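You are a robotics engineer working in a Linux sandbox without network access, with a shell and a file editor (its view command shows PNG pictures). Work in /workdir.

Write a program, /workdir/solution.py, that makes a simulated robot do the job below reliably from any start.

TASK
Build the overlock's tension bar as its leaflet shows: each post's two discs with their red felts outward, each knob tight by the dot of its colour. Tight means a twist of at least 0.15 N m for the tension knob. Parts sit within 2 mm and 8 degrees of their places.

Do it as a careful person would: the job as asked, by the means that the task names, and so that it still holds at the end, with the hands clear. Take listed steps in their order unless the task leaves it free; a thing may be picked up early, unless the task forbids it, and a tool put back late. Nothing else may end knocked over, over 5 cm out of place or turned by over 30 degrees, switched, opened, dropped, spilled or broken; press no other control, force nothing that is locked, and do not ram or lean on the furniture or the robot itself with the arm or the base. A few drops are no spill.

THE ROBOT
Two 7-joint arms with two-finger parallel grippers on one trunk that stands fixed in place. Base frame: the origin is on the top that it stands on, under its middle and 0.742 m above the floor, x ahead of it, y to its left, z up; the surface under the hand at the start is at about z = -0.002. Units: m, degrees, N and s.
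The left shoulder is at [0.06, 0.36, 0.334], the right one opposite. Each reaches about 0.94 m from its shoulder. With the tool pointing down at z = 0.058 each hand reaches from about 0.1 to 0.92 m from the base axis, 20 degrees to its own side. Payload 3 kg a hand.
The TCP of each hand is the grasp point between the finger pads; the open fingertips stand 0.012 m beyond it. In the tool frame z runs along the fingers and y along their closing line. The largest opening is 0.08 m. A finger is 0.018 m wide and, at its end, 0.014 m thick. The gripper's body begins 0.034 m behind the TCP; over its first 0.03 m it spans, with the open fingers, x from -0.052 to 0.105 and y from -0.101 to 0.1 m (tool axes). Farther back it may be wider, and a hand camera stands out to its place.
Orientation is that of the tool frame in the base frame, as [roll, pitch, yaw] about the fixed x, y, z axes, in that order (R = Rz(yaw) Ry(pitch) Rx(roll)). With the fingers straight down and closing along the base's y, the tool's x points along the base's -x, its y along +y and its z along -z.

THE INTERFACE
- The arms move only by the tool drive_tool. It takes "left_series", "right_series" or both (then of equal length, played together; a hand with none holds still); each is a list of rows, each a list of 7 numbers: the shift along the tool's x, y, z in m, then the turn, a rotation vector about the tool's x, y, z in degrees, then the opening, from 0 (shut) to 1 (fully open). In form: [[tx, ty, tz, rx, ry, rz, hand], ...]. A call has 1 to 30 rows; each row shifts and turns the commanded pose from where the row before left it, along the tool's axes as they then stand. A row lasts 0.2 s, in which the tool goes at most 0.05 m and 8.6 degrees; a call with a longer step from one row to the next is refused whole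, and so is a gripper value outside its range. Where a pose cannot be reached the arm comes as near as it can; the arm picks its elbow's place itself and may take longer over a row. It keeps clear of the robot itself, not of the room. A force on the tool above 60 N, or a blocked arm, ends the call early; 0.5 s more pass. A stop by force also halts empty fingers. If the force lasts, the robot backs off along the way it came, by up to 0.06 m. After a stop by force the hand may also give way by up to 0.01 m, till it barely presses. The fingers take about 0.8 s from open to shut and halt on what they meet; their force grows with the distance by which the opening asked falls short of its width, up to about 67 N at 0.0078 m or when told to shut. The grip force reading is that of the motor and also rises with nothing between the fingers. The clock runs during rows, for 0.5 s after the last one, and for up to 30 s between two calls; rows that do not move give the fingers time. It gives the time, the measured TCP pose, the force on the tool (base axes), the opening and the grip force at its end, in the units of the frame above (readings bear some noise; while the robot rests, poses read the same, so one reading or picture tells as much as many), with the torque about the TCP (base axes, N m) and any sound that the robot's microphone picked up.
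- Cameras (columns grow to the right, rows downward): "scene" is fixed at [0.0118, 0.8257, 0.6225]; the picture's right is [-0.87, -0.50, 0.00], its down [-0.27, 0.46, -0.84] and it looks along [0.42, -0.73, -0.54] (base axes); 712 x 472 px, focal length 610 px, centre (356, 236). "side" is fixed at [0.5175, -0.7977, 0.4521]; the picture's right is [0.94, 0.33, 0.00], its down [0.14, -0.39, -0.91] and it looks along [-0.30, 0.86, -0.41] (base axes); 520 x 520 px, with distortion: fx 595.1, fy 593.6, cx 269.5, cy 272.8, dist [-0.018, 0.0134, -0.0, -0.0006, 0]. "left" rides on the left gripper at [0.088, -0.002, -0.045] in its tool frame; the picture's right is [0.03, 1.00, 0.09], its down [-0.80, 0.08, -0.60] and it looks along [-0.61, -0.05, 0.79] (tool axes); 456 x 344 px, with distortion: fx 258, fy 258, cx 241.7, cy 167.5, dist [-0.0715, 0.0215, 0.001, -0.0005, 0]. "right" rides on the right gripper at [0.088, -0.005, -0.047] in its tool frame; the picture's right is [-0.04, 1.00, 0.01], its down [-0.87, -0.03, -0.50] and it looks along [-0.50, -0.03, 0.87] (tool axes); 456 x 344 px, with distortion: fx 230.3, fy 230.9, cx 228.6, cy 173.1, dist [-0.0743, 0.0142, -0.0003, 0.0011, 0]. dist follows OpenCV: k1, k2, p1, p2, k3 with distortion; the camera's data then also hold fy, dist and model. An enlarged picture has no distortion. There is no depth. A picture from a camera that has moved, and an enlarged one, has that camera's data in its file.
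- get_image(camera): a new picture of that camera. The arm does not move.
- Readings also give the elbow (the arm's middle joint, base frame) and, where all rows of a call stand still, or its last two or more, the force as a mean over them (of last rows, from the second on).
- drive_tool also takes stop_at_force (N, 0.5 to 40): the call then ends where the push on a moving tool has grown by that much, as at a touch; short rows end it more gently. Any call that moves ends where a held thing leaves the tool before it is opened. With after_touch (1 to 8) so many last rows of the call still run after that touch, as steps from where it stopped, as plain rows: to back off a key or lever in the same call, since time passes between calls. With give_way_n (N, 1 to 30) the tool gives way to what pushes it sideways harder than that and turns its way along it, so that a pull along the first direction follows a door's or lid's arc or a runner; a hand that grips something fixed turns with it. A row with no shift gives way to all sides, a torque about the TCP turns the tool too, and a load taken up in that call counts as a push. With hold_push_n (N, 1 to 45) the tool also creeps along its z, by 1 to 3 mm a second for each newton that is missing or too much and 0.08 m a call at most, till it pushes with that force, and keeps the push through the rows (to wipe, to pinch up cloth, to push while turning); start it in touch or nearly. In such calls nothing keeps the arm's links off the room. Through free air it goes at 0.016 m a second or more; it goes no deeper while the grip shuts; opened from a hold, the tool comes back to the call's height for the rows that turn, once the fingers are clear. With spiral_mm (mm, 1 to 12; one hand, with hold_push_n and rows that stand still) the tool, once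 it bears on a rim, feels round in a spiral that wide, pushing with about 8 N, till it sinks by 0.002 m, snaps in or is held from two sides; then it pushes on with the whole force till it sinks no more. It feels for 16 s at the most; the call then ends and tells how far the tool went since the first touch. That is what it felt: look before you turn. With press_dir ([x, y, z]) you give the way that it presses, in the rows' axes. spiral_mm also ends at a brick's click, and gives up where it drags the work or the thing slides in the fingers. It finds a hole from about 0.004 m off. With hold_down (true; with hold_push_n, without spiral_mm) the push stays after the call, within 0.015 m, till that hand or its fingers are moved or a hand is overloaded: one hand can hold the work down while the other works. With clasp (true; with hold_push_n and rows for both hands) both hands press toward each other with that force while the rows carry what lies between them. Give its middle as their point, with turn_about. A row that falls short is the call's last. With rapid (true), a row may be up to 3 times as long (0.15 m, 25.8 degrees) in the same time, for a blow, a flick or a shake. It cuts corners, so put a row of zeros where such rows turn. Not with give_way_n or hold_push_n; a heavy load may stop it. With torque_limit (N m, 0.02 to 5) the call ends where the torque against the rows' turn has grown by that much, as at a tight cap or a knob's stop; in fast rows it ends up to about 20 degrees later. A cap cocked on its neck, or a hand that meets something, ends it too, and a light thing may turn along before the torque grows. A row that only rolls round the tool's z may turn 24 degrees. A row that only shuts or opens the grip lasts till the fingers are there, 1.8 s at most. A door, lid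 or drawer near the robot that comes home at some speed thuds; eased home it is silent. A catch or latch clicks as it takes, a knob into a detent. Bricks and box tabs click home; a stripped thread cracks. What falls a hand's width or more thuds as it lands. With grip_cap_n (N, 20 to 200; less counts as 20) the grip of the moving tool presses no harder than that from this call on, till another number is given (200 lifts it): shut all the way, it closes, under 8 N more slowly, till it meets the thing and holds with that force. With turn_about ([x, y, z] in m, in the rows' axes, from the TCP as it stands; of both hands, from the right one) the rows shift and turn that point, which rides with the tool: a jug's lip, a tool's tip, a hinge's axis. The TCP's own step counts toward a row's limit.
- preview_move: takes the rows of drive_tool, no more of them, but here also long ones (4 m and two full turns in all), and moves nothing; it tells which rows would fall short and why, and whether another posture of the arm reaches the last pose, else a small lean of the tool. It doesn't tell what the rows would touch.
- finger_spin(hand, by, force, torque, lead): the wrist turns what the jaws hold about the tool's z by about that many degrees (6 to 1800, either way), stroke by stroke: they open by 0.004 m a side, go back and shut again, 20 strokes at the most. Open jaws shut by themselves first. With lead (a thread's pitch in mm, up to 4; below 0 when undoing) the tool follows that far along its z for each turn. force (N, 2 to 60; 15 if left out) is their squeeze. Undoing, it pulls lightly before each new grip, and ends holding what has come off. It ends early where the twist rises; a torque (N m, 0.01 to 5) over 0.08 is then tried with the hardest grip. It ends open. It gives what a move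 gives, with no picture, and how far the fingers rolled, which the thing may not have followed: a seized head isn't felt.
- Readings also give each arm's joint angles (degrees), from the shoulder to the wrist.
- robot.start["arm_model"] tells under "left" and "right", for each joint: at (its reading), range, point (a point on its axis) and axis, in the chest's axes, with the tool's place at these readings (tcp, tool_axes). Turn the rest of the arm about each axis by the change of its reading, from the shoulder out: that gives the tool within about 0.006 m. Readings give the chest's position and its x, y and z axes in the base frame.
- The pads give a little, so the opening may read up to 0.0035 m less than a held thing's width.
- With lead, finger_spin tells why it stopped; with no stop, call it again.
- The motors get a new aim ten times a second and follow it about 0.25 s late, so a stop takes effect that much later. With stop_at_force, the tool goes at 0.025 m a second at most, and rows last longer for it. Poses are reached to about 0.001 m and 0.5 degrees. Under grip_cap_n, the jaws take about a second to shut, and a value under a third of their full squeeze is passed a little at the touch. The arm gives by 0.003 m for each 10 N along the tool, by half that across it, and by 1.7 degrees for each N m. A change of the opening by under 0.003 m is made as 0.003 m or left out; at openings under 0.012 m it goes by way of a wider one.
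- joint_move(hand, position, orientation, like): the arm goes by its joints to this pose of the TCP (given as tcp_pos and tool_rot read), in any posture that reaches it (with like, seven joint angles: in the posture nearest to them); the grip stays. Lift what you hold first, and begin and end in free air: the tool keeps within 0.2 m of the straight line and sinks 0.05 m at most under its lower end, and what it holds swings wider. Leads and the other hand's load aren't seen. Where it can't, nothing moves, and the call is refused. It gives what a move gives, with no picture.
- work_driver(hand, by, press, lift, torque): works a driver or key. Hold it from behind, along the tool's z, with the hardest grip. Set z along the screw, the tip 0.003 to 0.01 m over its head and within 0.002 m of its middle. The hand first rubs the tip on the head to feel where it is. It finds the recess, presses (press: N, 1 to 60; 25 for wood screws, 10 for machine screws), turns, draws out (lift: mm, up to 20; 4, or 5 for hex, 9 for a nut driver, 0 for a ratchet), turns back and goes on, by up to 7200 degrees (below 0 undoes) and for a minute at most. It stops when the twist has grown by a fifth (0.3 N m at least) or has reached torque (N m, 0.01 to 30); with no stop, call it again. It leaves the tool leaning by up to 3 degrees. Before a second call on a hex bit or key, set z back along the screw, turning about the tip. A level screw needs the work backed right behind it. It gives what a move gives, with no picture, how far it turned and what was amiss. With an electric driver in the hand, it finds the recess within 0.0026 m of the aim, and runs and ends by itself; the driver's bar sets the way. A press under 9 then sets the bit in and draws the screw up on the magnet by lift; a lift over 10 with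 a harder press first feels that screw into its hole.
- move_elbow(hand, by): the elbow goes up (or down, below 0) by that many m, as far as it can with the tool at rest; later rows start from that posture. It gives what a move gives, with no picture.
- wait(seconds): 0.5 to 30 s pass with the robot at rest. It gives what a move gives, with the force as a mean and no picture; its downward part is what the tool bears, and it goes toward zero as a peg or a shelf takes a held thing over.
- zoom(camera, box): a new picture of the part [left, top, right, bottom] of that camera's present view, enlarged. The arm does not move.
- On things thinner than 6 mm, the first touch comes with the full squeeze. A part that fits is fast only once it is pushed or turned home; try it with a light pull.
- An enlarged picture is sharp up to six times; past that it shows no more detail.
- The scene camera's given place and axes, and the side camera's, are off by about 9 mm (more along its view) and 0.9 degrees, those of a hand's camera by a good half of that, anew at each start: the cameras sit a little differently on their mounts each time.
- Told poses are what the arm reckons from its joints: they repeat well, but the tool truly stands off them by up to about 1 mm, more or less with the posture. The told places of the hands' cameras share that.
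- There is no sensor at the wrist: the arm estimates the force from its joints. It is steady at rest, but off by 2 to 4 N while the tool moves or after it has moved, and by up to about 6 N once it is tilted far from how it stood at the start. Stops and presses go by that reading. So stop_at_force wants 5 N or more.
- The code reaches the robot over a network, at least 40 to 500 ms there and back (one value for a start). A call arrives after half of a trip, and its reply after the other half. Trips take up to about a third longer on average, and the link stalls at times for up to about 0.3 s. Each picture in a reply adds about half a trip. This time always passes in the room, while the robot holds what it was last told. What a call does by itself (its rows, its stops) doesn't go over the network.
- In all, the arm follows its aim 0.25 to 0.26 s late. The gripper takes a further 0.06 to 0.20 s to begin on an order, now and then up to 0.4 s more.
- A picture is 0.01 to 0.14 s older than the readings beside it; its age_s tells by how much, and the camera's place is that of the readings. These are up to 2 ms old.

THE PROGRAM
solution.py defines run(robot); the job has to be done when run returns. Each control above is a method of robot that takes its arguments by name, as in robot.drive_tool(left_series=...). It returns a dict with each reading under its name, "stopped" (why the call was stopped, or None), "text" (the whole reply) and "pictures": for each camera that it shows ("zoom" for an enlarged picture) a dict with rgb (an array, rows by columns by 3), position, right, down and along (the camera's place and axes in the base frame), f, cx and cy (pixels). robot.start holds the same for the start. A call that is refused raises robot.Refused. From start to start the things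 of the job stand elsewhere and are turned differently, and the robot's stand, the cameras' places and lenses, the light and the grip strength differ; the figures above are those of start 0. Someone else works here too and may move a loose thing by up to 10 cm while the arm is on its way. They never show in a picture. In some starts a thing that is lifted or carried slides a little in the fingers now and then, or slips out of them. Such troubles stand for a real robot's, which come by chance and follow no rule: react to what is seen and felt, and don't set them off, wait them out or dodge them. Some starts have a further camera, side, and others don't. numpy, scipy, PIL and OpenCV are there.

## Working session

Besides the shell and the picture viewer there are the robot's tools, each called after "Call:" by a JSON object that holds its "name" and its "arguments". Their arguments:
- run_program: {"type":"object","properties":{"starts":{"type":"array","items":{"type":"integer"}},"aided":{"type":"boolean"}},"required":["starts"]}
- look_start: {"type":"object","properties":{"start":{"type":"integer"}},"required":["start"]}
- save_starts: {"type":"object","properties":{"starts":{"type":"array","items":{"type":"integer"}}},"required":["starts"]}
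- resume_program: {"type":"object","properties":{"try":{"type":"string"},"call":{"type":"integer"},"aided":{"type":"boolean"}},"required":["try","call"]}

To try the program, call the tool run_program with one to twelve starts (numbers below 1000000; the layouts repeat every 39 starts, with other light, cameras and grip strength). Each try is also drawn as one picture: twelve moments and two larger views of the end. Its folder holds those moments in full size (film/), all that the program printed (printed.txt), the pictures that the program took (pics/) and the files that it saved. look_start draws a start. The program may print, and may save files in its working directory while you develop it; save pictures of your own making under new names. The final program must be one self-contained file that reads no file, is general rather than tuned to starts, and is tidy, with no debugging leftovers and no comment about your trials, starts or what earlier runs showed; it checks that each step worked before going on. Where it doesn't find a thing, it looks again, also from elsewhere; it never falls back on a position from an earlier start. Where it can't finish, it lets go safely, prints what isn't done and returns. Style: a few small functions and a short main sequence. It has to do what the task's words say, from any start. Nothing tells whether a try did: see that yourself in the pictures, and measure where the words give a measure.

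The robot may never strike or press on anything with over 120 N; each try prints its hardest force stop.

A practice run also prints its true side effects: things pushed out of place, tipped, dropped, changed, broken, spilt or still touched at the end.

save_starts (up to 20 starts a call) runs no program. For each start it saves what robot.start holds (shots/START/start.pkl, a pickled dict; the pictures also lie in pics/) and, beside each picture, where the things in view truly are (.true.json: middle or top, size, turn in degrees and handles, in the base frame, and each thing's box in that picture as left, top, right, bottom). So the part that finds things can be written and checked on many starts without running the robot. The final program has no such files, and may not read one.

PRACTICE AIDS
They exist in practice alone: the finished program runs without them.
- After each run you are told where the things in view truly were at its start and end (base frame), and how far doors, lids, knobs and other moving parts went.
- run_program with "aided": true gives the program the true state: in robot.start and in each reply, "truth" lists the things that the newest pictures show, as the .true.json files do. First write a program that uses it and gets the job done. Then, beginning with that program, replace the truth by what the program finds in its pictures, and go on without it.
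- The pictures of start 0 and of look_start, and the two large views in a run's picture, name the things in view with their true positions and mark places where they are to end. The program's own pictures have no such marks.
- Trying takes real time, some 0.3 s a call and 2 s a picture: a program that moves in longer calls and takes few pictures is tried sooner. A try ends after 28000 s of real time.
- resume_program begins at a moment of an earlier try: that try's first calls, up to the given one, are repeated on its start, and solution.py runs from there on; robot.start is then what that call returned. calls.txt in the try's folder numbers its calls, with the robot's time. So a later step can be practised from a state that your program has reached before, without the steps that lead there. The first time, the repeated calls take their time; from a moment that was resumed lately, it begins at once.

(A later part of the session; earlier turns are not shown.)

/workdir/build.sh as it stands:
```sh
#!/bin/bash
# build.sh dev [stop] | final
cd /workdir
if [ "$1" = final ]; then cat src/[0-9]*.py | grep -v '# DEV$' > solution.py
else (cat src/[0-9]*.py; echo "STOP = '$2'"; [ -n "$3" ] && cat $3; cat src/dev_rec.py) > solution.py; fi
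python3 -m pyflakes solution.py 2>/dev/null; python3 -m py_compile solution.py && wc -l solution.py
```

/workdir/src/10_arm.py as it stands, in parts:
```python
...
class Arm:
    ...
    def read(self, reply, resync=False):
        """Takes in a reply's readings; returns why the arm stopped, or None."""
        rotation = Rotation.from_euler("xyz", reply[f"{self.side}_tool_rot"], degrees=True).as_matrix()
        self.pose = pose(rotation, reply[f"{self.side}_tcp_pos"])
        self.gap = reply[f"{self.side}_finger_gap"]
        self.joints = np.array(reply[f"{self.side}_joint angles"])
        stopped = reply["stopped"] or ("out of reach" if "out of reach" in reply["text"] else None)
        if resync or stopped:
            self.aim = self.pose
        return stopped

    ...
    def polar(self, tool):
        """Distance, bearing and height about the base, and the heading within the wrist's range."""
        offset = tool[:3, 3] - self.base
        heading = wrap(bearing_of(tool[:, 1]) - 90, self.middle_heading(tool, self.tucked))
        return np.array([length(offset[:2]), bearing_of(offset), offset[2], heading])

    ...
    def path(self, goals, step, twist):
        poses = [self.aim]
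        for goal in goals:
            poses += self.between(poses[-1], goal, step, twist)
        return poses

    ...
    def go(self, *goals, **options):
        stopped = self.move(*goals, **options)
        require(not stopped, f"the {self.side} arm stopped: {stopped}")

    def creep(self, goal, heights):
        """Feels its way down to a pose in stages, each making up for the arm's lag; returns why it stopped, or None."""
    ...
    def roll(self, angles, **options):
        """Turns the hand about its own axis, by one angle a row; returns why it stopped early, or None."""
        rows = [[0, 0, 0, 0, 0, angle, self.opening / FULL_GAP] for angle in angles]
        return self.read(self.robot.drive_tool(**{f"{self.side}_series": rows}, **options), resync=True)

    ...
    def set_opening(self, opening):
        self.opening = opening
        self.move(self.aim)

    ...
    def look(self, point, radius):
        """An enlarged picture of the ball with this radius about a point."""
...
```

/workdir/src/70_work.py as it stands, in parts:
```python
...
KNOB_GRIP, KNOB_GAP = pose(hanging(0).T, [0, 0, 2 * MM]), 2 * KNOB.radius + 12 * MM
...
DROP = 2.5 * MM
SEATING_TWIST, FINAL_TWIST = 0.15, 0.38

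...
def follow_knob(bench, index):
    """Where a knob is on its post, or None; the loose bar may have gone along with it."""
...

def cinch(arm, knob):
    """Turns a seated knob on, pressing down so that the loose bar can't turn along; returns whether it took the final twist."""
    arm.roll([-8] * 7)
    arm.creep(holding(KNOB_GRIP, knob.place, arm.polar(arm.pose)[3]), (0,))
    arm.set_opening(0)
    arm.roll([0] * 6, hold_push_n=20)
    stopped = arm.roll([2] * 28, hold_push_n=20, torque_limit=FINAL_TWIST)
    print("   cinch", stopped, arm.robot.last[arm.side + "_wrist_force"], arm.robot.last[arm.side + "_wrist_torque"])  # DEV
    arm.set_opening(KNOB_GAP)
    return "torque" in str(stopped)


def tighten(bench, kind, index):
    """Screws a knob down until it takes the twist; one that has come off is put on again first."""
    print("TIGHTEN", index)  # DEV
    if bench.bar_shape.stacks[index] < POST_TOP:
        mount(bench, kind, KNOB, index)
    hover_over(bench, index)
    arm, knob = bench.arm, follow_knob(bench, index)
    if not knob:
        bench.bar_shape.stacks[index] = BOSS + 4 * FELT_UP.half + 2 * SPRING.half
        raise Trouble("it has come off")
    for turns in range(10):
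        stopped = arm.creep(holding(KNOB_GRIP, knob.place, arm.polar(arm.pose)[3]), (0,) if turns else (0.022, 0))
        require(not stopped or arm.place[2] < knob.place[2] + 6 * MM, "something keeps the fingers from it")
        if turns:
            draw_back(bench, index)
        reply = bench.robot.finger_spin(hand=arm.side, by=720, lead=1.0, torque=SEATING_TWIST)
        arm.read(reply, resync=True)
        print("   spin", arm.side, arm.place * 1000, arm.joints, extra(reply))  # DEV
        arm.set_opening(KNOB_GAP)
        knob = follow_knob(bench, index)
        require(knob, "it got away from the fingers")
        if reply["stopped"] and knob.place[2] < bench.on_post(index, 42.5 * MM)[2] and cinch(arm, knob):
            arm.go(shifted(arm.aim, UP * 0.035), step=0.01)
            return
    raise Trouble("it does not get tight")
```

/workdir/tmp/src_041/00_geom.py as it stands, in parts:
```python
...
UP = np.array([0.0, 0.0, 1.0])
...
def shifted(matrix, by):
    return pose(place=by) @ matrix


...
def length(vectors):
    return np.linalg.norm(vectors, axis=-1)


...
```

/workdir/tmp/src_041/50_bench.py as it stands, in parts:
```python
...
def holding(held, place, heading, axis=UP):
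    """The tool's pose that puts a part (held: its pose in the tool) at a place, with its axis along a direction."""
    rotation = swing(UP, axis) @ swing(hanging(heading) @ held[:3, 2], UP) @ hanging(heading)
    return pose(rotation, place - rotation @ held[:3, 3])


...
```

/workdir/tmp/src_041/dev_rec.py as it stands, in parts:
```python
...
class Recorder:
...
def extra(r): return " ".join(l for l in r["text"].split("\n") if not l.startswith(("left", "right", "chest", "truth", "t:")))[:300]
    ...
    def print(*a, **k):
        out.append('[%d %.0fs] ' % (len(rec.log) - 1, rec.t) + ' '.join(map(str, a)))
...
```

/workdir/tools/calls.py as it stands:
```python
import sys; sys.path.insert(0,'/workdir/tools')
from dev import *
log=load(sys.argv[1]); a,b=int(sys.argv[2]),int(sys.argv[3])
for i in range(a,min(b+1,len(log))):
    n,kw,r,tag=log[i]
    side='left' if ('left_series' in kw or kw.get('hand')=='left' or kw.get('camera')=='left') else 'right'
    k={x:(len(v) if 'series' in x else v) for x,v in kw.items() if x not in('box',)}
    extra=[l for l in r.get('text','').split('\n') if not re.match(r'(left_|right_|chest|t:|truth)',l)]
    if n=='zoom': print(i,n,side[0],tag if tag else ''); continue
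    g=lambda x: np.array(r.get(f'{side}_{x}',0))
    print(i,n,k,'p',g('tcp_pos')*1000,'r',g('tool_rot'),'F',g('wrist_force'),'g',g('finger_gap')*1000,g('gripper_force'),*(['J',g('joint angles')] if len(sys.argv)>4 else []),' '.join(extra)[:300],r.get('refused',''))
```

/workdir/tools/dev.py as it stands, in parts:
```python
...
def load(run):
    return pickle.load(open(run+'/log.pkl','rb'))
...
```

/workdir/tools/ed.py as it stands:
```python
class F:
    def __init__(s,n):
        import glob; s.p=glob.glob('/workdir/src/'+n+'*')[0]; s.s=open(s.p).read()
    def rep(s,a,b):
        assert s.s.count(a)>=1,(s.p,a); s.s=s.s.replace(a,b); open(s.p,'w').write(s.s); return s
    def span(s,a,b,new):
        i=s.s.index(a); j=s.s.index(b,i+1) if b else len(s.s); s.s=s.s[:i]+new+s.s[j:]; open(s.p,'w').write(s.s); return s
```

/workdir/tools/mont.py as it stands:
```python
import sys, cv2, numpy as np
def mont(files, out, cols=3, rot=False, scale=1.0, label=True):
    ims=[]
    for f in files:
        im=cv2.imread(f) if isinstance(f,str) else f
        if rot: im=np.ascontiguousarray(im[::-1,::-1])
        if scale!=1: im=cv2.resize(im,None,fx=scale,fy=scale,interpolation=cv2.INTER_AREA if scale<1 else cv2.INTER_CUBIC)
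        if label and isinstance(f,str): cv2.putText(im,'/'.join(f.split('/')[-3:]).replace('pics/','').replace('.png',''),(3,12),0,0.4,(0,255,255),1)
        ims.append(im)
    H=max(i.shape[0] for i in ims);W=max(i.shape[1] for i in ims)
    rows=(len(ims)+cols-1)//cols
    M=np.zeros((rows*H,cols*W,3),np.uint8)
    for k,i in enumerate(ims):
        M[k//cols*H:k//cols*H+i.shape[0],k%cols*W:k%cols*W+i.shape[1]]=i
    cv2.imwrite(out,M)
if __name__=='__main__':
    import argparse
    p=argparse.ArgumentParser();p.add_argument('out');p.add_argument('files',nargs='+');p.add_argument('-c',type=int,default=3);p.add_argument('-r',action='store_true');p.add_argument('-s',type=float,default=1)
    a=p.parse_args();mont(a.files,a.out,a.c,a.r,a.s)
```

Call:
{"name": "run_program", "arguments": {"starts": [97,82,92,53,40,56], "aided": true}}

```text
start 97: the program ran to its end; ended at 679 s after 378 calls; force stops 0; side effects: none; picture: runs/043_start97/film.png
truly, at the start (base frame, m): tension bar middle [0.25, 0.023, 0.021], turned 71.0 degrees; tension disc middle [0.24, 0.398, 0.01], turned -77.0 degrees; tension disc middle [0.33, 0.393, 0.01], turned 73.0 degrees; needle spring middle [0.271, -0.256, 0.007], turned 81.0 degrees; tension disc middle [0.327, 0.34, 0.01], turned 70.0 degrees; tension disc middle [0.236, 0.346, 0.01], turned -110.0 degrees; needle spring middle [0.184, -0.283, 0.007], turned -88.0 degrees; tension disc middle [0.233, 0.294, 0.01], turned 96.0 degrees; tension disc middle [0.324, 0.288, 0.01], turned 74.0 degrees; looper spring middle [0.219, -0.163, 0.007], turned -17.0 degrees; tension disc middle [0.321, 0.236, 0.01], turned 93.0 degrees; tension disc middle [0.231, 0.242, 0.01], turned 67.0 degrees; looper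 spring middle [0.161, -0.149, -0.001], turned -91.0 degrees; tension knob middle [0.323, -0.281, 0.008], turned 26.0 degrees; tension knob middle [0.339, -0.244, 0.008], turned -46.0 degrees; tension knob middle [0.296, -0.377, 0.005], turned 68.0 degrees
truly, at the end (base frame, m): tension bar middle [0.252, 0.029, 0.021], turned 72.0 degrees; tension disc middle [0.258, 0.06, 0.023], turned 51.0 degrees; tension disc middle [0.33, 0.393, 0.01], turned 73.0 degrees; needle spring middle [0.22, -0.058, 0.037], turned 5.0 degrees; tension disc middle [0.327, 0.34, 0.01], turned 70.0 degrees; tension disc middle [0.236, 0.346, 0.01], turned -110.0 degrees; needle spring middle [0.205, -0.27, 0.007], turned -89.0 degrees; tension disc middle [0.233, 0.294, 0.01], turned 96.0 degrees; tension disc middle [0.258, 0.06, 0.027], turned 116.0 degrees; looper spring middle [0.259, 0.059, 0.037], turned 85.0 degrees; tension disc middle [0.22, -0.058, 0.023], turned 149.0 degrees; tension disc middle [0.22, -0.058, 0.027], turned 93.0 degrees; looper spring middle [0.161, -0.149, -0.001], turned -91.0 degrees; tension knob middle [0.22, -0.058, 0.054], turned -98.0 degrees; tension knob middle [0.359, -0.232, 0.008], turned -46.0 degrees; tension knob middle [0.297, -0.374, 0.0], turned 61.0 degrees
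real 832 s CRASH KeyError: 'left_wrist_torque'

start 82: the program ran to its end; ended at 650 s after 357 calls; force stops 0; side effects: none; picture: runs/043_start82/film.png
truly, at the start (base frame, m): tension bar middle [0.274, 0.033, 0.025], turned -73.0 degrees; tension disc middle [0.376, -0.134, 0.013], turned 78.0 degrees; tension disc middle [0.463, -0.116, 0.013], turned -76.0 degrees; needle spring middle [0.24, 0.23, 0.01], turned 114.0 degrees; tension disc middle [0.475, -0.166, 0.013], turned -95.0 degrees; tension disc middle [0.387, -0.185, 0.013], turned 93.0 degrees; needle spring middle [0.291, 0.297, 0.01], turned -88.0 degrees; tension disc middle [0.399, -0.236, 0.013], turned 106.0 degrees; tension disc middle [0.486, -0.216, 0.013], turned 90.0 degrees; looper spring middle [0.261, 0.339, 0.01], turned -128.0 degrees; tension disc middle [0.498, -0.267, 0.013], turned -85.0 degrees; tension disc middle [0.41, -0.287, 0.013], turned -61.0 degrees; looper spring middle [0.438, -0.321, 0.002], turned -4.0 degrees; tension knob middle [0.31, 0.403, 0.012], turned 13.0 degrees; tension knob middle [0.402, 0.247, 0.012], turned -120.0 degrees; tension knob middle [0.329, 0.241, 0.012], turned 120.0 degrees
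truly, at the end (base frame, m): tension bar middle [0.273, 0.033, 0.025], turned -72.0 degrees; tension disc middle [0.248, 0.122, 0.026], turned -158.0 degrees; tension disc middle [0.465, -0.116, 0.013], turned -76.0 degrees; needle spring middle [0.24, 0.23, 0.01], turned 114.0 degrees; tension disc middle [0.476, -0.166, 0.013], turned -95.0 degrees; tension disc middle [0.248, 0.122, 0.03], turned -140.0 degrees; needle spring middle [0.248, 0.123, 0.04], turned -6.0 degrees; tension disc middle [0.285, 0.004, 0.026], turned 63.0 degrees; tension disc middle [0.487, -0.217, 0.013], turned 90.0 degrees; looper spring middle [0.261, 0.339, 0.01], turned -128.0 degrees; tension disc middle [0.499, -0.267, 0.013], turned -86.0 degrees; tension disc middle [0.285, 0.004, 0.03], turned -117.0 degrees; looper spring middle [0.285, 0.004, 0.04], turned -28.0 degrees; tension knob middle [0.247, 0.122, 0.057], turned -176.0 degrees; tension knob middle [0.402, 0.247, 0.012], turned -120.0 degrees; tension knob middle [0.329, 0.241, 0.012], turned 120.0 degrees
real 769 s CRASH KeyError: 'right_wrist_torque'

start 92: the program ran to its end; ended at 625 s after 399 calls; force stops 0; side effects: none; picture: runs/043_start92/film.png
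truly, at the start (base frame, m): tension bar middle [0.217, -0.094, 0.028], turned -179.0 degrees; tension disc middle [0.203, 0.346, 0.017], turned 71.0 degrees; tension disc middle [0.293, 0.343, 0.017], turned -81.0 degrees; needle spring middle [0.168, -0.209, 0.014], turned -138.0 degrees; tension disc middle [0.291, 0.291, 0.017], turned -107.0 degrees; tension disc middle [0.201, 0.294, 0.017], turned -103.0 degrees; needle spring middle [0.197, -0.232, 0.014], turned -74.0 degrees; tension disc middle [0.199, 0.242, 0.017], turned 77.0 degrees; tension disc middle [0.289, 0.238, 0.017], turned -64.0 degrees; looper spring middle [0.321, -0.187, 0.014], turned 151.0 degrees; tension disc middle [0.288, 0.187, 0.017], turned -96.0 degrees; tension disc middle [0.197, 0.19, 0.017], turned -95.0 degrees; looper spring middle [0.297, -0.25, 0.014], turned 11.0 degrees; tension knob middle [0.356, -0.23, 0.015], turned 40.0 degrees; tension knob middle [0.282, -0.213, 0.015], turned -133.0 degrees; tension knob middle [0.309, -0.349, 0.015], turned 134.0 degrees
truly, at the end (base frame, m): tension bar middle [0.217, -0.09, 0.028], turned -177.0 degrees; tension disc middle [0.228, 0.344, 0.017], turned 70.0 degrees; tension disc middle [0.31, -0.088, 0.034], turned -123.0 degrees; needle spring middle [0.168, -0.209, 0.014], turned -138.0 degrees; tension disc middle [0.31, -0.088, 0.03], turned -134.0 degrees; tension disc middle [0.186, -0.095, 0.034], turned 33.0 degrees; needle spring middle [0.31, -0.088, 0.044], turned 4.0 degrees; tension disc middle [0.186, -0.095, 0.03], turned -145.0 degrees; tension disc middle [0.314, 0.236, 0.017], turned -64.0 degrees; looper spring middle [0.186, -0.095, 0.044], turned 166.0 degrees; tension disc middle [0.313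, 0.185, 0.017], turned -96.0 degrees; tension disc middle [0.223, 0.188, 0.017], turned -95.0 degrees; looper spring middle [0.297, -0.25, 0.014], turned 11.0 degrees; tension knob middle [0.31, -0.088, 0.061], turned -158.0 degrees; tension knob middle [0.282, -0.213, 0.015], turned -133.0 degrees; tension knob middle [0.309, -0.349, 0.015], turned 134.0 degrees
real 767 s CRASH KeyError: 'left_wrist_torque'

start 53: the program ran to its end; ended at 757 s after 398 calls; force stops 0; side effects: none; picture: runs/043_start53/film.png
truly, at the start (base frame, m): tension bar middle [0.217, -0.094, 0.028], turned -179.0 degrees; tension disc middle [0.203, 0.346, 0.017], turned 71.0 degrees; tension disc middle [0.293, 0.343, 0.017], turned -81.0 degrees; needle spring middle [0.168, -0.209, 0.014], turned -138.0 degrees; tension disc middle [0.291, 0.291, 0.017], turned -107.0 degrees; tension disc middle [0.201, 0.294, 0.017], turned -103.0 degrees; needle spring middle [0.197, -0.232, 0.014], turned -74.0 degrees; tension disc middle [0.199, 0.242, 0.017], turned 77.0 degrees; tension disc middle [0.289, 0.239, 0.017], turned -64.0 degrees; looper spring middle [0.321, -0.187, 0.014], turned 151.0 degrees; tension disc middle [0.288, 0.187, 0.017], turned -96.0 degrees; tension disc middle [0.197, 0.19, 0.017], turned -95.0 degrees; looper spring middle [0.297, -0.25, 0.014], turned 11.0 degrees; tension knob middle [0.357, -0.23, 0.015], turned 40.0 degrees; tension knob middle [0.282, -0.213, 0.015], turned -133.0 degrees; tension knob middle [0.309, -0.349, 0.015], turned 134.0 degrees
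truly, at the end (base frame, m): tension bar middle [0.218, -0.091, 0.028], turned -177.0 degrees; tension disc middle [0.187, -0.095, 0.03], turned 159.0 degrees; tension disc middle [0.311, -0.089, 0.034], turned -110.0 degrees; needle spring middle [0.168, -0.209, 0.014], turned -138.0 degrees; tension disc middle [0.31, -0.089, 0.03], turned -134.0 degrees; tension disc middle [0.209, 0.294, 0.017], turned -104.0 degrees; needle spring middle [0.311, -0.089, 0.044], turned 3.0 degrees; tension disc middle [0.207, 0.242, 0.017], turned 77.0 degrees; tension disc middle [0.187, -0.096, 0.034], turned 70.0 degrees; looper spring middle [0.187, -0.096, 0.044], turned 155.0 degrees; tension disc middle [0.295, 0.186, 0.017], turned -96.0 degrees; tension disc middle [0.205, 0.19, 0.017], turned -95.0 degrees; looper spring middle [0.297, -0.25, 0.014], turned 11.0 degrees; tension knob middle [0.311, -0.089, 0.061], turned -174.0 degrees; tension knob middle [0.282, -0.213, 0.015], turned -133.0 degrees; tension knob middle [0.309, -0.349, 0.015], turned 134.0 degrees
real 889 s CRASH KeyError: 'left_wrist_torque'

start 40: the program ran to its end; ended at 586 s after 359 calls; force stops 0; side effects: none; picture: runs/043_start40/film.png
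truly, at the start (base frame, m): tension bar middle [0.357, 0.027, 0.025], turned 19.0 degrees; tension disc middle [0.366, -0.109, 0.014], turned 96.0 degrees; tension disc middle [0.454, -0.086, 0.014], turned -69.0 degrees; needle spring middle [0.373, 0.476, 0.011], turned 123.0 degrees; tension disc middle [0.468, -0.137, 0.014], turned 79.0 degrees; tension disc middle [0.38, -0.159, 0.014], turned 97.0 degrees; needle spring middle [0.263, 0.34, 0.011], turned 11.0 degrees; tension disc middle [0.393, -0.209, 0.014], turned -78.0 degrees; tension disc middle [0.481, -0.187, 0.014], turned 88.0 degrees; looper spring middle [0.238, 0.312, 0.011], turned 134.0 degrees; tension disc middle [0.494, -0.237, 0.014], turned -60.0 degrees; tension disc middle [0.406, -0.259, 0.014], turned -85.0 degrees; looper spring middle [0.373, -0.315, 0.003], turned 39.0 degrees; tension knob middle [0.317, 0.403, 0.013], turned -24.0 degrees; tension knob middle [0.428, -0.082, 0.013], turned 36.0 degrees; tension knob middle [0.413, 0.309, 0.013], turned 106.0 degrees
truly, at the end (base frame, m): tension bar middle [0.354, 0.031, 0.025], turned 16.0 degrees; tension disc middle [0.264, 0.008, 0.027], turned 129.0 degrees; tension disc middle [0.454, -0.086, 0.014], turned -68.0 degrees; needle spring middle [0.373, 0.476, 0.011], turned 123.0 degrees; tension disc middle [0.468, -0.137, 0.014], turned 79.0 degrees; tension disc middle [0.382, 0.043, 0.031], turned 129.0 degrees; needle spring middle [0.264, 0.008, 0.041], turned -62.0 degrees; tension disc middle [0.382, 0.043, 0.027], turned -51.0 degrees; tension disc middle [0.481, -0.187, 0.014], turned 88.0 degrees; looper spring middle [0.238, 0.312, 0.011], turned 134.0 degrees; tension disc middle [0.494, -0.237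, 0.014], turned -60.0 degrees; tension disc middle [0.264, 0.007, 0.031], turned -40.0 degrees; looper spring middle [0.382, 0.043, 0.041], turned 85.0 degrees; tension knob middle [0.264, 0.008, 0.058], turned -177.0 degrees; tension knob middle [0.428, -0.082, 0.013], turned 36.0 degrees; tension knob middle [0.413, 0.309, 0.013], turned 106.0 degrees
real 729 s CRASH KeyError: 'left_wrist_torque'

start 56: the program ran to its end; ended at 525 s after 368 calls; force stops 0; side effects: none; picture: runs/043_start56/film.png
truly, at the start (base frame, m): tension bar middle [0.202, 0.03, 0.022], turned 74.0 degrees; tension disc middle [0.244, -0.174, 0.011], turned -91.0 degrees; tension disc middle [0.333, -0.183, 0.011], turned -118.0 degrees; needle spring middle [0.327, 0.355, 0.008], turned -10.0 degrees; tension disc middle [0.329, -0.235, 0.011], turned -106.0 degrees; tension disc middle [0.239, -0.227, 0.011], turned -94.0 degrees; needle spring middle [0.311, -0.169, 0.008], turned -55.0 degrees; tension disc middle [0.234, -0.278, 0.011], turned 108.0 degrees; tension disc middle [0.324, -0.287, 0.011], turned -95.0 degrees; looper spring middle [0.336, 0.298, 0.008], turned -51.0 degrees; tension disc middle [0.319, -0.338, 0.011], turned -106.0 degrees; tension disc middle [0.229, -0.33, 0.011], turned 94.0 degrees; looper spring middle [0.285, 0.265, 0.008], turned 97.0 degrees; tension knob middle [0.401, 0.204, 0.009], turned -8.0 degrees; tension knob middle [0.465, 0.336, 0.009], turned 47.0 degrees; tension knob middle [0.27, -0.379, 0.001], turned 3.0 degrees
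truly, at the end (base frame, m): tension bar middle [0.2, 0.031, 0.022], turned 73.0 degrees; tension disc middle [0.244, -0.175, 0.011], turned -91.0 degrees; tension disc middle [0.17, -0.057, 0.028], turned 92.0 degrees; needle spring middle [0.389, 0.323, 0.008], turned -8.0 degrees; tension disc middle [0.206, 0.062, 0.024], turned -18.0 degrees; tension disc middle [0.239, -0.227, 0.011], turned -94.0 degrees; needle spring middle [0.17, -0.056, 0.038], turned -147.0 degrees; tension disc middle [0.234, -0.278, 0.011], turned 108.0 degrees; tension disc middle [0.207, 0.062, 0.028], turned -174.0 degrees; looper spring middle [0.336, 0.298, 0.008], turned -51.0 degrees; tension disc middle [0.17, -0.057, 0.024], turned 179.0 degrees; tension disc middle [0.229, -0.331, 0.011], turned 94.0 degrees; looper spring middle [0.206, 0.063, 0.038], turned 135.0 degrees; tension knob middle [0.17, -0.057, 0.055], turned -28.0 degrees; tension knob middle [0.465, 0.336, 0.009], turned 47.0 degrees; tension knob middle [0.27, -0.379, 0.001], turned 3.0 degrees
real 695 s CRASH KeyError: 'left_wrist_torque'
```

```bash
cd /workdir && for d in runs/043*; do echo == $d; grep " X \|spin\|cinch" $d/out.txt | grep -v "File\|print\|if reply" | sed 's/\[[-0-9. ]*\] fingers/ fingers/; s/  */ /g' | cut -c1-220; done; python3 - <<'E'
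import sys,glob; sys.path.insert(0,'/workdir/tools')
from dev import *
for d in sorted(glob.glob('/workdir/runs/043*')):
    log=load(d); T=log[-1][2]['truth']
    k=max((t for t in T if t['name']=='tension knob'),key=lambda t:t['centre'][2]); b=T[0]
    print(d[-3:],k['yaw'],b['yaw'],(k['yaw']-b['yaw'])%360,b['centre'])
E
python3 tools/calls.py runs/043_start97 368 378 | cut -c1-420
```

```text
== runs/043_start40
[341 454s] spin left [267.8 0.2 63.9] fingers rolled: 720.0 strokes: 5
[345 510s] spin left [267.4 3.3 62. ] fingers rolled: 720.0 strokes: 5
[349 572s] spin left [264.4 7.4 62.4] fingers rolled: 577.0 strokes: 6 stopped: the twist at the wrist rose to the torque asked for
[352 574s] X before knob -172 bar 16 rel 172 [0.355, 0.032, 0.025] [ 20.4 16.2 32.6 152.5 -31.2 15.7 -29.7]
[357 584s] cinch stopped in row 4 (left hand): the torque grew by the amount asked; the commanded pose is now the measured one [0.1, -0.2, 2.3] [-0.08, 0.02, 0.01]
== runs/043_start53
[380 619s] spin left [309.9 -92.6 66.4] fingers rolled: 720.0 strokes: 5
[384 686s] spin left [309.2 -92.2 65.1] fingers rolled: 720.0 strokes: 6
[388 741s] spin left [310.5 -88.6 62.8] fingers rolled: 590.0 strokes: 6 stopped: the twist at the wrist rose to the torque asked for
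[391 742s] X before knob -159 bar -177 rel 18 [0.217, -0.091, 0.028] [ 14.5 32.6 42. 131. -43.5 31.2 -75.8]
[396 755s] cinch stopped in row 9 (left hand): the torque grew by the amount asked; the commanded pose is now the measured one [0.1, 2.1, 0.6] [0.06, -0.08, -0.38]
== runs/043_start56
[350 400s] spin left [172.6 -59.4 62.5] fingers rolled: 720.0 strokes: 5
[354 462s] spin left [171.6 -58.4 60. ] fingers rolled: 720.0 strokes: 6
[358 513s] spin left [169.9 -57.6 59.4] fingers rolled: 584.0 strokes: 6 stopped: the twist at the wrist rose to the torque asked for
[361 514s] X before knob -27 bar 73 rel 260 [0.2, 0.031, 0.022] [ 28.9 21.9 39. 146.6 -40.1 21.1 -40.1]
[366 523s] cinch stopped in row 8 (left hand): the torque grew by the amount asked; the commanded pose is now the measured one [-0.7, -0.5, 1.0] [-0.07, 0.08, -0.12]
== runs/043_start82
[339 516s] spin right [247.7 123.4 60.9] fingers rolled: 720.0 strokes: 5
[343 570s] spin right [247.6 122.3 60.4] fingers rolled: 720.0 strokes: 5
[347 631s] spin right [246.6 122.2 57.6] fingers rolled: 595.0 strokes: 6 stopped: the twist at the wrist rose to the torque asked for
[350 633s] X before knob -152 bar -72 rel 280 [0.274, 0.033, 0.025] [ 47.7 26. 18.6 132.8 -20.2 23.1 -17.6]
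[355 647s] cinch stopped in row 15 (right hand): the torque grew by the amount asked; the commanded pose is now the measured one [-1.4, -0.8, 6.6] [-0.51, 0.4, -0.33]
== runs/043_start92
[381 498s] spin left [311.4 -93.3 67.4] fingers rolled: 720.0 strokes: 5
[385 551s] spin left [311. -90.1 65. ] fingers rolled: 720.0 strokes: 5
[389 612s] spin left [311. -87.4 63.9] fingers rolled: 601.0 strokes: 6 stopped: the twist at the wrist rose to the torque asked for
[392 614s] X before knob -150 bar -177 rel 27 [0.217, -0.09, 0.028] [ 27. 27.4 30.3 132.4 -31.4 27.1 -40.7]
[397 623s] cinch stopped in row 5 (left hand): the torque grew by the amount asked; the commanded pose is now the measured one [1.4, 2.3, -0.1] [-0.18, 0.29, -0.15]
== runs/043_start97
[360 545s] spin left [216.5 -62.5 58.7] fingers rolled: 720.0 strokes: 5
[364 602s] spin left [218. -59.1 59.4] fingers rolled: 720.0 strokes: 5
[368 665s] spin left [219.9 -57.5 55.7] fingers rolled: 594.0 strokes: 6 stopped: the twist at the wrist rose to the torque asked for
[371 666s] X before knob -90 bar 71 rel 199 [0.252, 0.029, 0.021] [ 25.9 23.5 36. 144.3 -39.1 20.5 -38.9]
[376 677s] cinch stopped in row 7 (left hand): the torque grew by the amount asked; the commanded pose is now the measured one [-0.9, 1.3, -0.2] [-0.29, 0.02, -0.24]
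t40 -177.0 16.0 167.0 [0.354, 0.031, 0.025]
t53 -174.0 -177.0 3.0 [0.218, -0.091, 0.028]
t56 -28.0 73.0 259.0 [0.2, 0.031, 0.022]
t82 -176.0 -72.0 256.0 [0.273, 0.033, 0.025]
t92 -158.0 -177.0 19.0 [0.217, -0.09, 0.028]
t97 -98.0 72.0 190.0 [0.252, 0.029, 0.021]
368 finger_spin {'hand': 'left', 'by': 720, 'lead': 1.0, 'torque': 0.15} p [219.9 -57.5  55.7] r [180.    0.8  44.4] F [-1.   1.4  1.9] g 40.599999999999994 0.0 fingers rolled: 594.0 strokes: 6 stopped: the twist at the wrist rose to the torque asked for 
369 drive_tool {'left_series': 2} p [219.9 -57.5  55.6] r [180.    0.8  44.4] F [-1.1  1.6  1.8] g 37.699999999999996 0.0 left joints allow a turn about the tool's z of: [190.0, -230.0] 
370 zoom l 
371 zoom l 
372 drive_tool {'left_series': 7} p [220.2 -57.8  55.7] r [-179.3    0.2  100.3] F [-0.5  1.7 -0.9] g 37.699999999999996 0.1 left joints allow a turn about the tool's z of: [240.0, -170.0] 
373 drive_tool {'left_series': 2, 'stop_at_force': 8} p [219.9 -57.5  56.6] r [-179.8    0.3  100.1] F [ 0.5  1.7 -0.7] g 37.699999999999996 0.0 left joints allow a turn about the tool's z of: [240.0, -170.0] 
374 drive_tool {'left_series': 2} p [219.9 -57.7  56.7] r [-179.8    0.3  100.1] F [0.  1.3 0.4] g 26.700000000000003 54.8 left joints allow a turn about the tool's z of: [240.0, -170.0] 
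375 drive_tool {'left_series': 6, 'hold_push_n': 20} p [219.9 -58.1  56.4] r [-179.9    0.4  100.1] F [ 0.4  6.  21. ] g 26.700000000000003 55.2 left joints allow a turn about the tool's z of: [250.0, -170.0] 
376 drive_tool {'left_series': 28, 'hold_push_n': 20, 'torque_limit': 0.38} p [220.1 -57.9  56.4] r [-179.9    0.5   90.9] F [-0.9  1.3 -0.2] g 26.5 55.0 left joints allow a turn about the tool's z of: [240.0, -180.0] stopped in row 7 (left hand): the torque grew by the amount asked; the commanded pose is now the measured one 
377 drive_tool {'left_series': 2} p [220.  -57.9  56.3] r [-179.9    0.5   91.5] F [-2.5  0.9 -0.5] g 38.6 0.1 left joints allow a turn about the tool's z of: [240.0, -180.0] 
378 zoom l 
```

```bash
cd /workdir && python3 tools/calls.py runs/043_start56 358 368 | cut -c1-200; python3 tools/calls.py runs/043_start40 353 359 | cut -c1-200; python3 - <<'E'
import sys,glob; sys.path.insert(0,'/workdir/tools')
from dev import *
for d,a in (('56',358),('40',349)):
    log=load('/workdir/runs/043_start'+d)
    for i in range(a,len(log)):
        T=log[i][2].get('truth')
        if not T: continue
        k=max((t for t in T if t['name']=='tension knob'),key=lambda t:t['centre'][2]); b=T[0]
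        print(d,i,k['yaw'],b['yaw'],log[i][2].get('left_wrist_torque'))
E
```

```text
358 finger_spin {'hand': 'left', 'by': 720, 'lead': 1.0, 'torque': 0.15} p [169.9 -57.6  59.4] r [-179.6    0.    35.8] F [-1.  -0.5  1.9] g 40.5 0.0 fingers rolled: 584.0 strokes: 6 stopped: the twis
359 drive_tool {'left_series': 2} p [169.9 -57.6  59.4] r [-179.6    0.    35.8] F [-0.9 -0.6  1.8] g 37.400000000000006 0.1 left joints allow a turn about the tool's z of: [190.0, -230.0] 
360 zoom l 
361 zoom l 
362 drive_tool {'left_series': 7} p [169.8 -57.7  59.5] r [-179.5   -0.5   91.9] F [ 0.5 -0.6  0.7] g 37.400000000000006 0.1 left joints allow a turn about the tool's z of: [240.0, -170.0] 
363 drive_tool {'left_series': 3, 'stop_at_force': 8} p [170.  -56.8  58.1] r [179.9  -0.1  91.8] F [ 0.6 -1.   0.9] g 37.400000000000006 0.1 left joints allow a turn about the tool's z of: [240.0, -1
364 drive_tool {'left_series': 2} p [170.  -56.8  58.1] r [179.9  -0.1  91.8] F [ 0.4 -1.   1.2] g 26.9 22.8 left joints allow a turn about the tool's z of: [240.0, -170.0] 
365 drive_tool {'left_series': 6, 'hold_push_n': 20} p [170.  -56.9  58. ] r [179.8   0.   91.8] F [-1.   5.6 20.6] g 26.9 23.1 left joints allow a turn about the tool's z of: [240.0, -170.0] 
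366 drive_tool {'left_series': 28, 'hold_push_n': 20, 'torque_limit': 0.38} p [170.  -57.8  56.5] r [179.9   0.3  79.3] F [-0.7 -0.5  1. ] g 25.8 22.9 left joints allow a turn about the tool's z of: [
367 drive_tool {'left_series': 2} p [170.  -57.8  56.5] r [179.9   0.3  79.8] F [-0.2 -0.2  0.6] g 37.699999999999996 0.1 left joints allow a turn about the tool's z of: [230.0, -180.0] 
368 zoom l 
353 drive_tool {'left_series': 7} p [264.8   7.2  62.1] r [-179.5    0.4  124.2] F [0.6 0.1 2. ] g 39.800000000000004 0.0 left joints allow a turn about the tool's z of: [260.0, -160.0] 
354 drive_tool {'left_series': 4, 'stop_at_force': 8} p [263.3   5.6  58.1] r [-179.6   -0.1  123.9] F [0.9 0.8 1.7] g 39.800000000000004 0.0 left joints allow a turn about the tool's z of: [260.0, -1
355 drive_tool {'left_series': 2} p [264.6   6.6  58.3] r [179.9   0.  124.1] F [4.9 3.6 2.4] g 26.4 64.4 left joints allow a turn about the tool's z of: [260.0, -160.0] 
356 drive_tool {'left_series': 6, 'hold_push_n': 20} p [264.6   6.6  58.3] r [179.9   0.  124.1] F [ 3.8  7.9 17.8] g 26.4 63.9 left joints allow a turn about the tool's z of: [260.0, -160.0] 
357 drive_tool {'left_series': 28, 'hold_push_n': 20, 'torque_limit': 0.38} p [264.5   6.5  58.2] r [179.9   0.1 117.6] F [ 0.1 -0.2  2.3] g 26.4 64.0 left joints allow a turn about the tool's z of: [
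358 drive_tool {'left_series': 2} p [264.5   6.5  58.2] r [179.9   0.1 118.1] F [-0.1 -0.1  2.3] g 38.4 0.0 left joints allow a turn about the tool's z of: [250.0, -170.0] 
359 zoom l 
56 358 -27.0 73.0 [0.11, -0.23, 0.08]
56 359 -27.0 73.0 [0.15, -0.22, 0.07]
56 360 -27.0 73.0 None
56 361 -27.0 73.0 None
56 362 -27.0 73.0 [0.2, 0.04, -0.18]
56 363 -27.0 73.0 [0.22, 0.09, -0.17]
56 364 -27.0 73.0 [0.35, 0.04, -0.15]
56 365 -27.0 73.0 [0.28, 0.13, -0.19]
56 366 -29.0 73.0 [-0.07, 0.08, -0.12]
56 367 -28.0 73.0 [0.08, -0.04, 0.03]
56 368 -28.0 73.0 None
40 349 -172.0 16.0 [-0.03, 0.02, -0.02]
40 350 -172.0 16.0 [-0.02, 0.02, -0.01]
40 351 -172.0 16.0 None
40 352 -172.0 16.0 None
40 353 -172.0 16.0 [0.11, 0.0, 0.07]
40 354 -172.0 16.0 [-0.02, -0.01, -0.04]
40 355 -172.0 16.0 [0.15, -0.05, -0.04]
40 356 -171.0 16.0 [0.1, 0.12, -0.13]
40 357 -178.0 16.0 [-0.08, 0.02, 0.01]
40 358 -177.0 16.0 [0.05, -0.09, 0.08]
40 359 -177.0 16.0 None
```

```bash
cd /workdir && python3 - <<'E'
import sys,glob; sys.path.insert(0,'/workdir/tools')
from dev import *
for d in sorted(glob.glob('/workdir/runs/043*')+glob.glob('/workdir/runs/041*')+glob.glob('/workdir/runs/038*')+glob.glob('/workdir/runs/033*')):
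    log=load(d); o=[]
    for i,(n,kw,r,t) in enumerate(log):
        for s in('left','right'):
            rows=kw.get(s+'_series')
            if n=='drive_tool' and rows and len(rows)==2 and rows[0][6]==0 and len(kw)==1 and not np.abs(rows[0][:6]).max()>1e-6 and r.get(s+'_finger_gap',0)>0.01: o.append('%s%.0f'%(s[0],r[s+'_gripper_force']))
    print(d[14:],' '.join(o[:4]),'..',' '.join(o[-6:]))
E
```

```text
033_start16 r42 r42 r42 l42 .. l42 l42 r42 r42 r41 r42
033_start17 l29 l30 l30 r30 .. r30 r29 l30 l30 r30 r30
033_start18 l67 l67 r67 r67 .. r67 l67 l67 r67 l67 r67
033_start46 r54 r54 l54 l53 .. r54 l54 r54 r54 r54 r54
033_start47 r52 r52 r53 l52 .. l52 l52 r52 r52 r52 l52
033_start49 l55 l55 l55 l55 .. r56 l56 r55 l56 l55 l55
033_start50 r58 r58 r58 r58 .. l58 r57 r58 r58 r58 l58
033_start7 r53 r53 r53 l53 .. r53 l53 r53 r53 r53 r53
033_start8 r65 r66 l66 r66 .. l66 l66 r66 r66 r66 l66
038_start40 r64 r64 r64 r64 .. r64 r64 l64 l64 l64 l64
038_start42 r44 r45 r45 r45 .. r45 r45 r44 r45 r45 r45
038_start44 l65 r65 l65 l65 .. r65 l65 r65 r64 r65 r65
038_start45 r23 l23 l23 l24 .. l24 l23 l23 r23 l23 l23
038_start48 r59 r60 l60 l60 .. r60 l60 r60 r60 r60 r60
038_start52 r22 r22 l22 l22 .. r21 r22 r22 r22 r22 r23
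038_start53 r56 r56 l56 l56 .. l56 l56 r56 l56 l56 l56
038_start56 l23 l23 l23 r23 .. r23 r23 l23 l23 r22 r23
038_start57 l36 l36 l36 r36 .. r36 l36 l36 r36 l36 r36
038_start78 l28 l28 r27 r28 .. r28 r28 l28 r28 r28 l28
038_start80 r49 r50 r49 r49 .. r49 r49 r49 l49 r49 r49
038_start86 r55 l55 r55 r55 .. l55 r55 r55 r55 l55 l55
041_start119 r64 r63 r63 r63 .. r63 l63 r63 r62 r63 r62
041_start56 l23 l23 l23 r23 .. l23 l24 r23 l23 r23 r24
041_start82 r40 r40 r40 r39 .. l40 r40 r40 r40 l40 l40
041_start85 r44 l44 l44 l44 .. r44 r44 r44 r44 r44 r44
041_start86 l54 l55 l55 r55 .. r56 r55 r54 r55 r55 l55
041_start88 l49 l49 l49 l48 .. r49 l49 r49 l49 l49 l49
041_start92 r49 r49 l48 l49 .. r49 l49 l49 l49 l49 l49
041_start97 r55 l56 r56 r55 .. l55 r55 l55 r55 l55 l55
043_start40 r64 r64 r64 r64 .. r64 r64 r64 r64 l64 l64
043_start53 r57 l56 r56 l56 .. r56 l56 l56 l56 r56 l56
043_start56 l23 l23 l23 l23 .. l23 l23 l23 r24 l23 l23
043_start82 r40 r39 r41 r40 .. r41 r40 r40 r40 r40 r40
043_start92 r49 l49 r49 l49 .. r49 l49 l49 l49 r49 l49
043_start97 r55 l56 r55 r55 .. r55 r55 l55 l54 l55 l55
```

```bash
cd /workdir && python3 - <<'E'
import sys; sys.path.insert(0,'tools')
from ed import *
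F('10').rep('''        self.gap = reply[f"{self.side}_finger_gap"]
''','''        self.gap, self.squeeze = reply[f"{self.side}_finger_gap"], reply[f"{self.side}_gripper_force"]
''')
F('70').rep('SEATING_TWIST, FINAL_TWIST = 0.15, 0.38','SEATING_TWIST, FINAL_TWIST = 0.15, 0.25')
F('70').span('def cinch(','def tighten(','''def cinch(arm, knob):
    """Turns a seated knob to the final twist and a little beyond; returns whether it took that twist.
    The hand presses down, with a share of what its grip can bear, so that the loose bar can't turn along."""
    arm.roll([-8] * 8)
    arm.creep(holding(KNOB_GRIP, knob.place, arm.polar(arm.pose)[3]), (0,))
    arm.set_opening(0)
    push = max(0.3 * arm.squeeze, 1)
    arm.roll([0] * 6, hold_push_n=push)
    tight = "torque" in str(arm.roll([2] * 22, hold_push_n=push, torque_limit=FINAL_TWIST))
    print("   cinch", arm.robot.last["stopped"], arm.squeeze)  # DEV
    if tight:
        arm.roll([0] * 6 + [2] * 10, hold_push_n=push)
    held = arm.robot.last[arm.side + "_wrist_torque"][2]  # DEV
    arm.set_opening(KNOB_GAP)
    print("   cinch twist %.2f" % (held - arm.robot.last[arm.side + "_wrist_torque"][2]))  # DEV
    return tight


''')
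E
cat > tmp/exp_twist.py <<'E'
_steps, _tighten, _cinch = leaflet_steps, tighten, cinch
def leaflet_steps():
    return [s for s in _steps() if s[-1] in (1, 2)]
def rel(arm):
    arm.look(arm.place, 0.02)
    T = arm.robot.truth
    k = min((t for t in T if t['name'] == 'tension knob'), key=lambda t: length(t['centre'] - arm.place)); b = [t for t in T if t['name'] == 'tension bar'][0]
    return 'knob %.0f bar %.0f rel %.0f %s' % (k['yaw'], b['yaw'], (k['yaw'] - b['yaw']) % 360, b['centre'])
def cinch(arm, knob):
    print("X before", rel(arm), arm.joints); r = _cinch(arm, knob); print("X after", r, rel(arm)); return r
def tighten(bench, kind, index):
    _tighten(bench, kind, index)
    arm = bench.arm
    arm.creep(holding(KNOB_GRIP, follow_knob(bench, index).place, arm.polar(arm.pose)[3]), (0.01, 0))
    arm.roll([-8] * 8)
    tq = lambda r: r[arm.side + '_wrist_torque'][2]
    for n in range(1 if index == 1 else 5):
        a = tq(bench.robot.last); arm.set_opening(0); push = 0.4 * arm.squeeze
        arm.roll([0] * 6 + ([0.7] * 6 if n == 0 else [2] * 8), hold_push_n=push); b = tq(bench.robot.last); t = extra(bench.robot.last)
        arm.set_opening(KNOB_GAP); c = tq(bench.robot.last)
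        print("X measure %.2f %.2f" % (b - a, b - c), t, rel(arm)); arm.roll([0])
    arm.go(shifted(arm.aim, UP * 0.035), step=0.01)
E
./build.sh dev x tmp/exp_twist.py
```

```text
1525 solution.py
```

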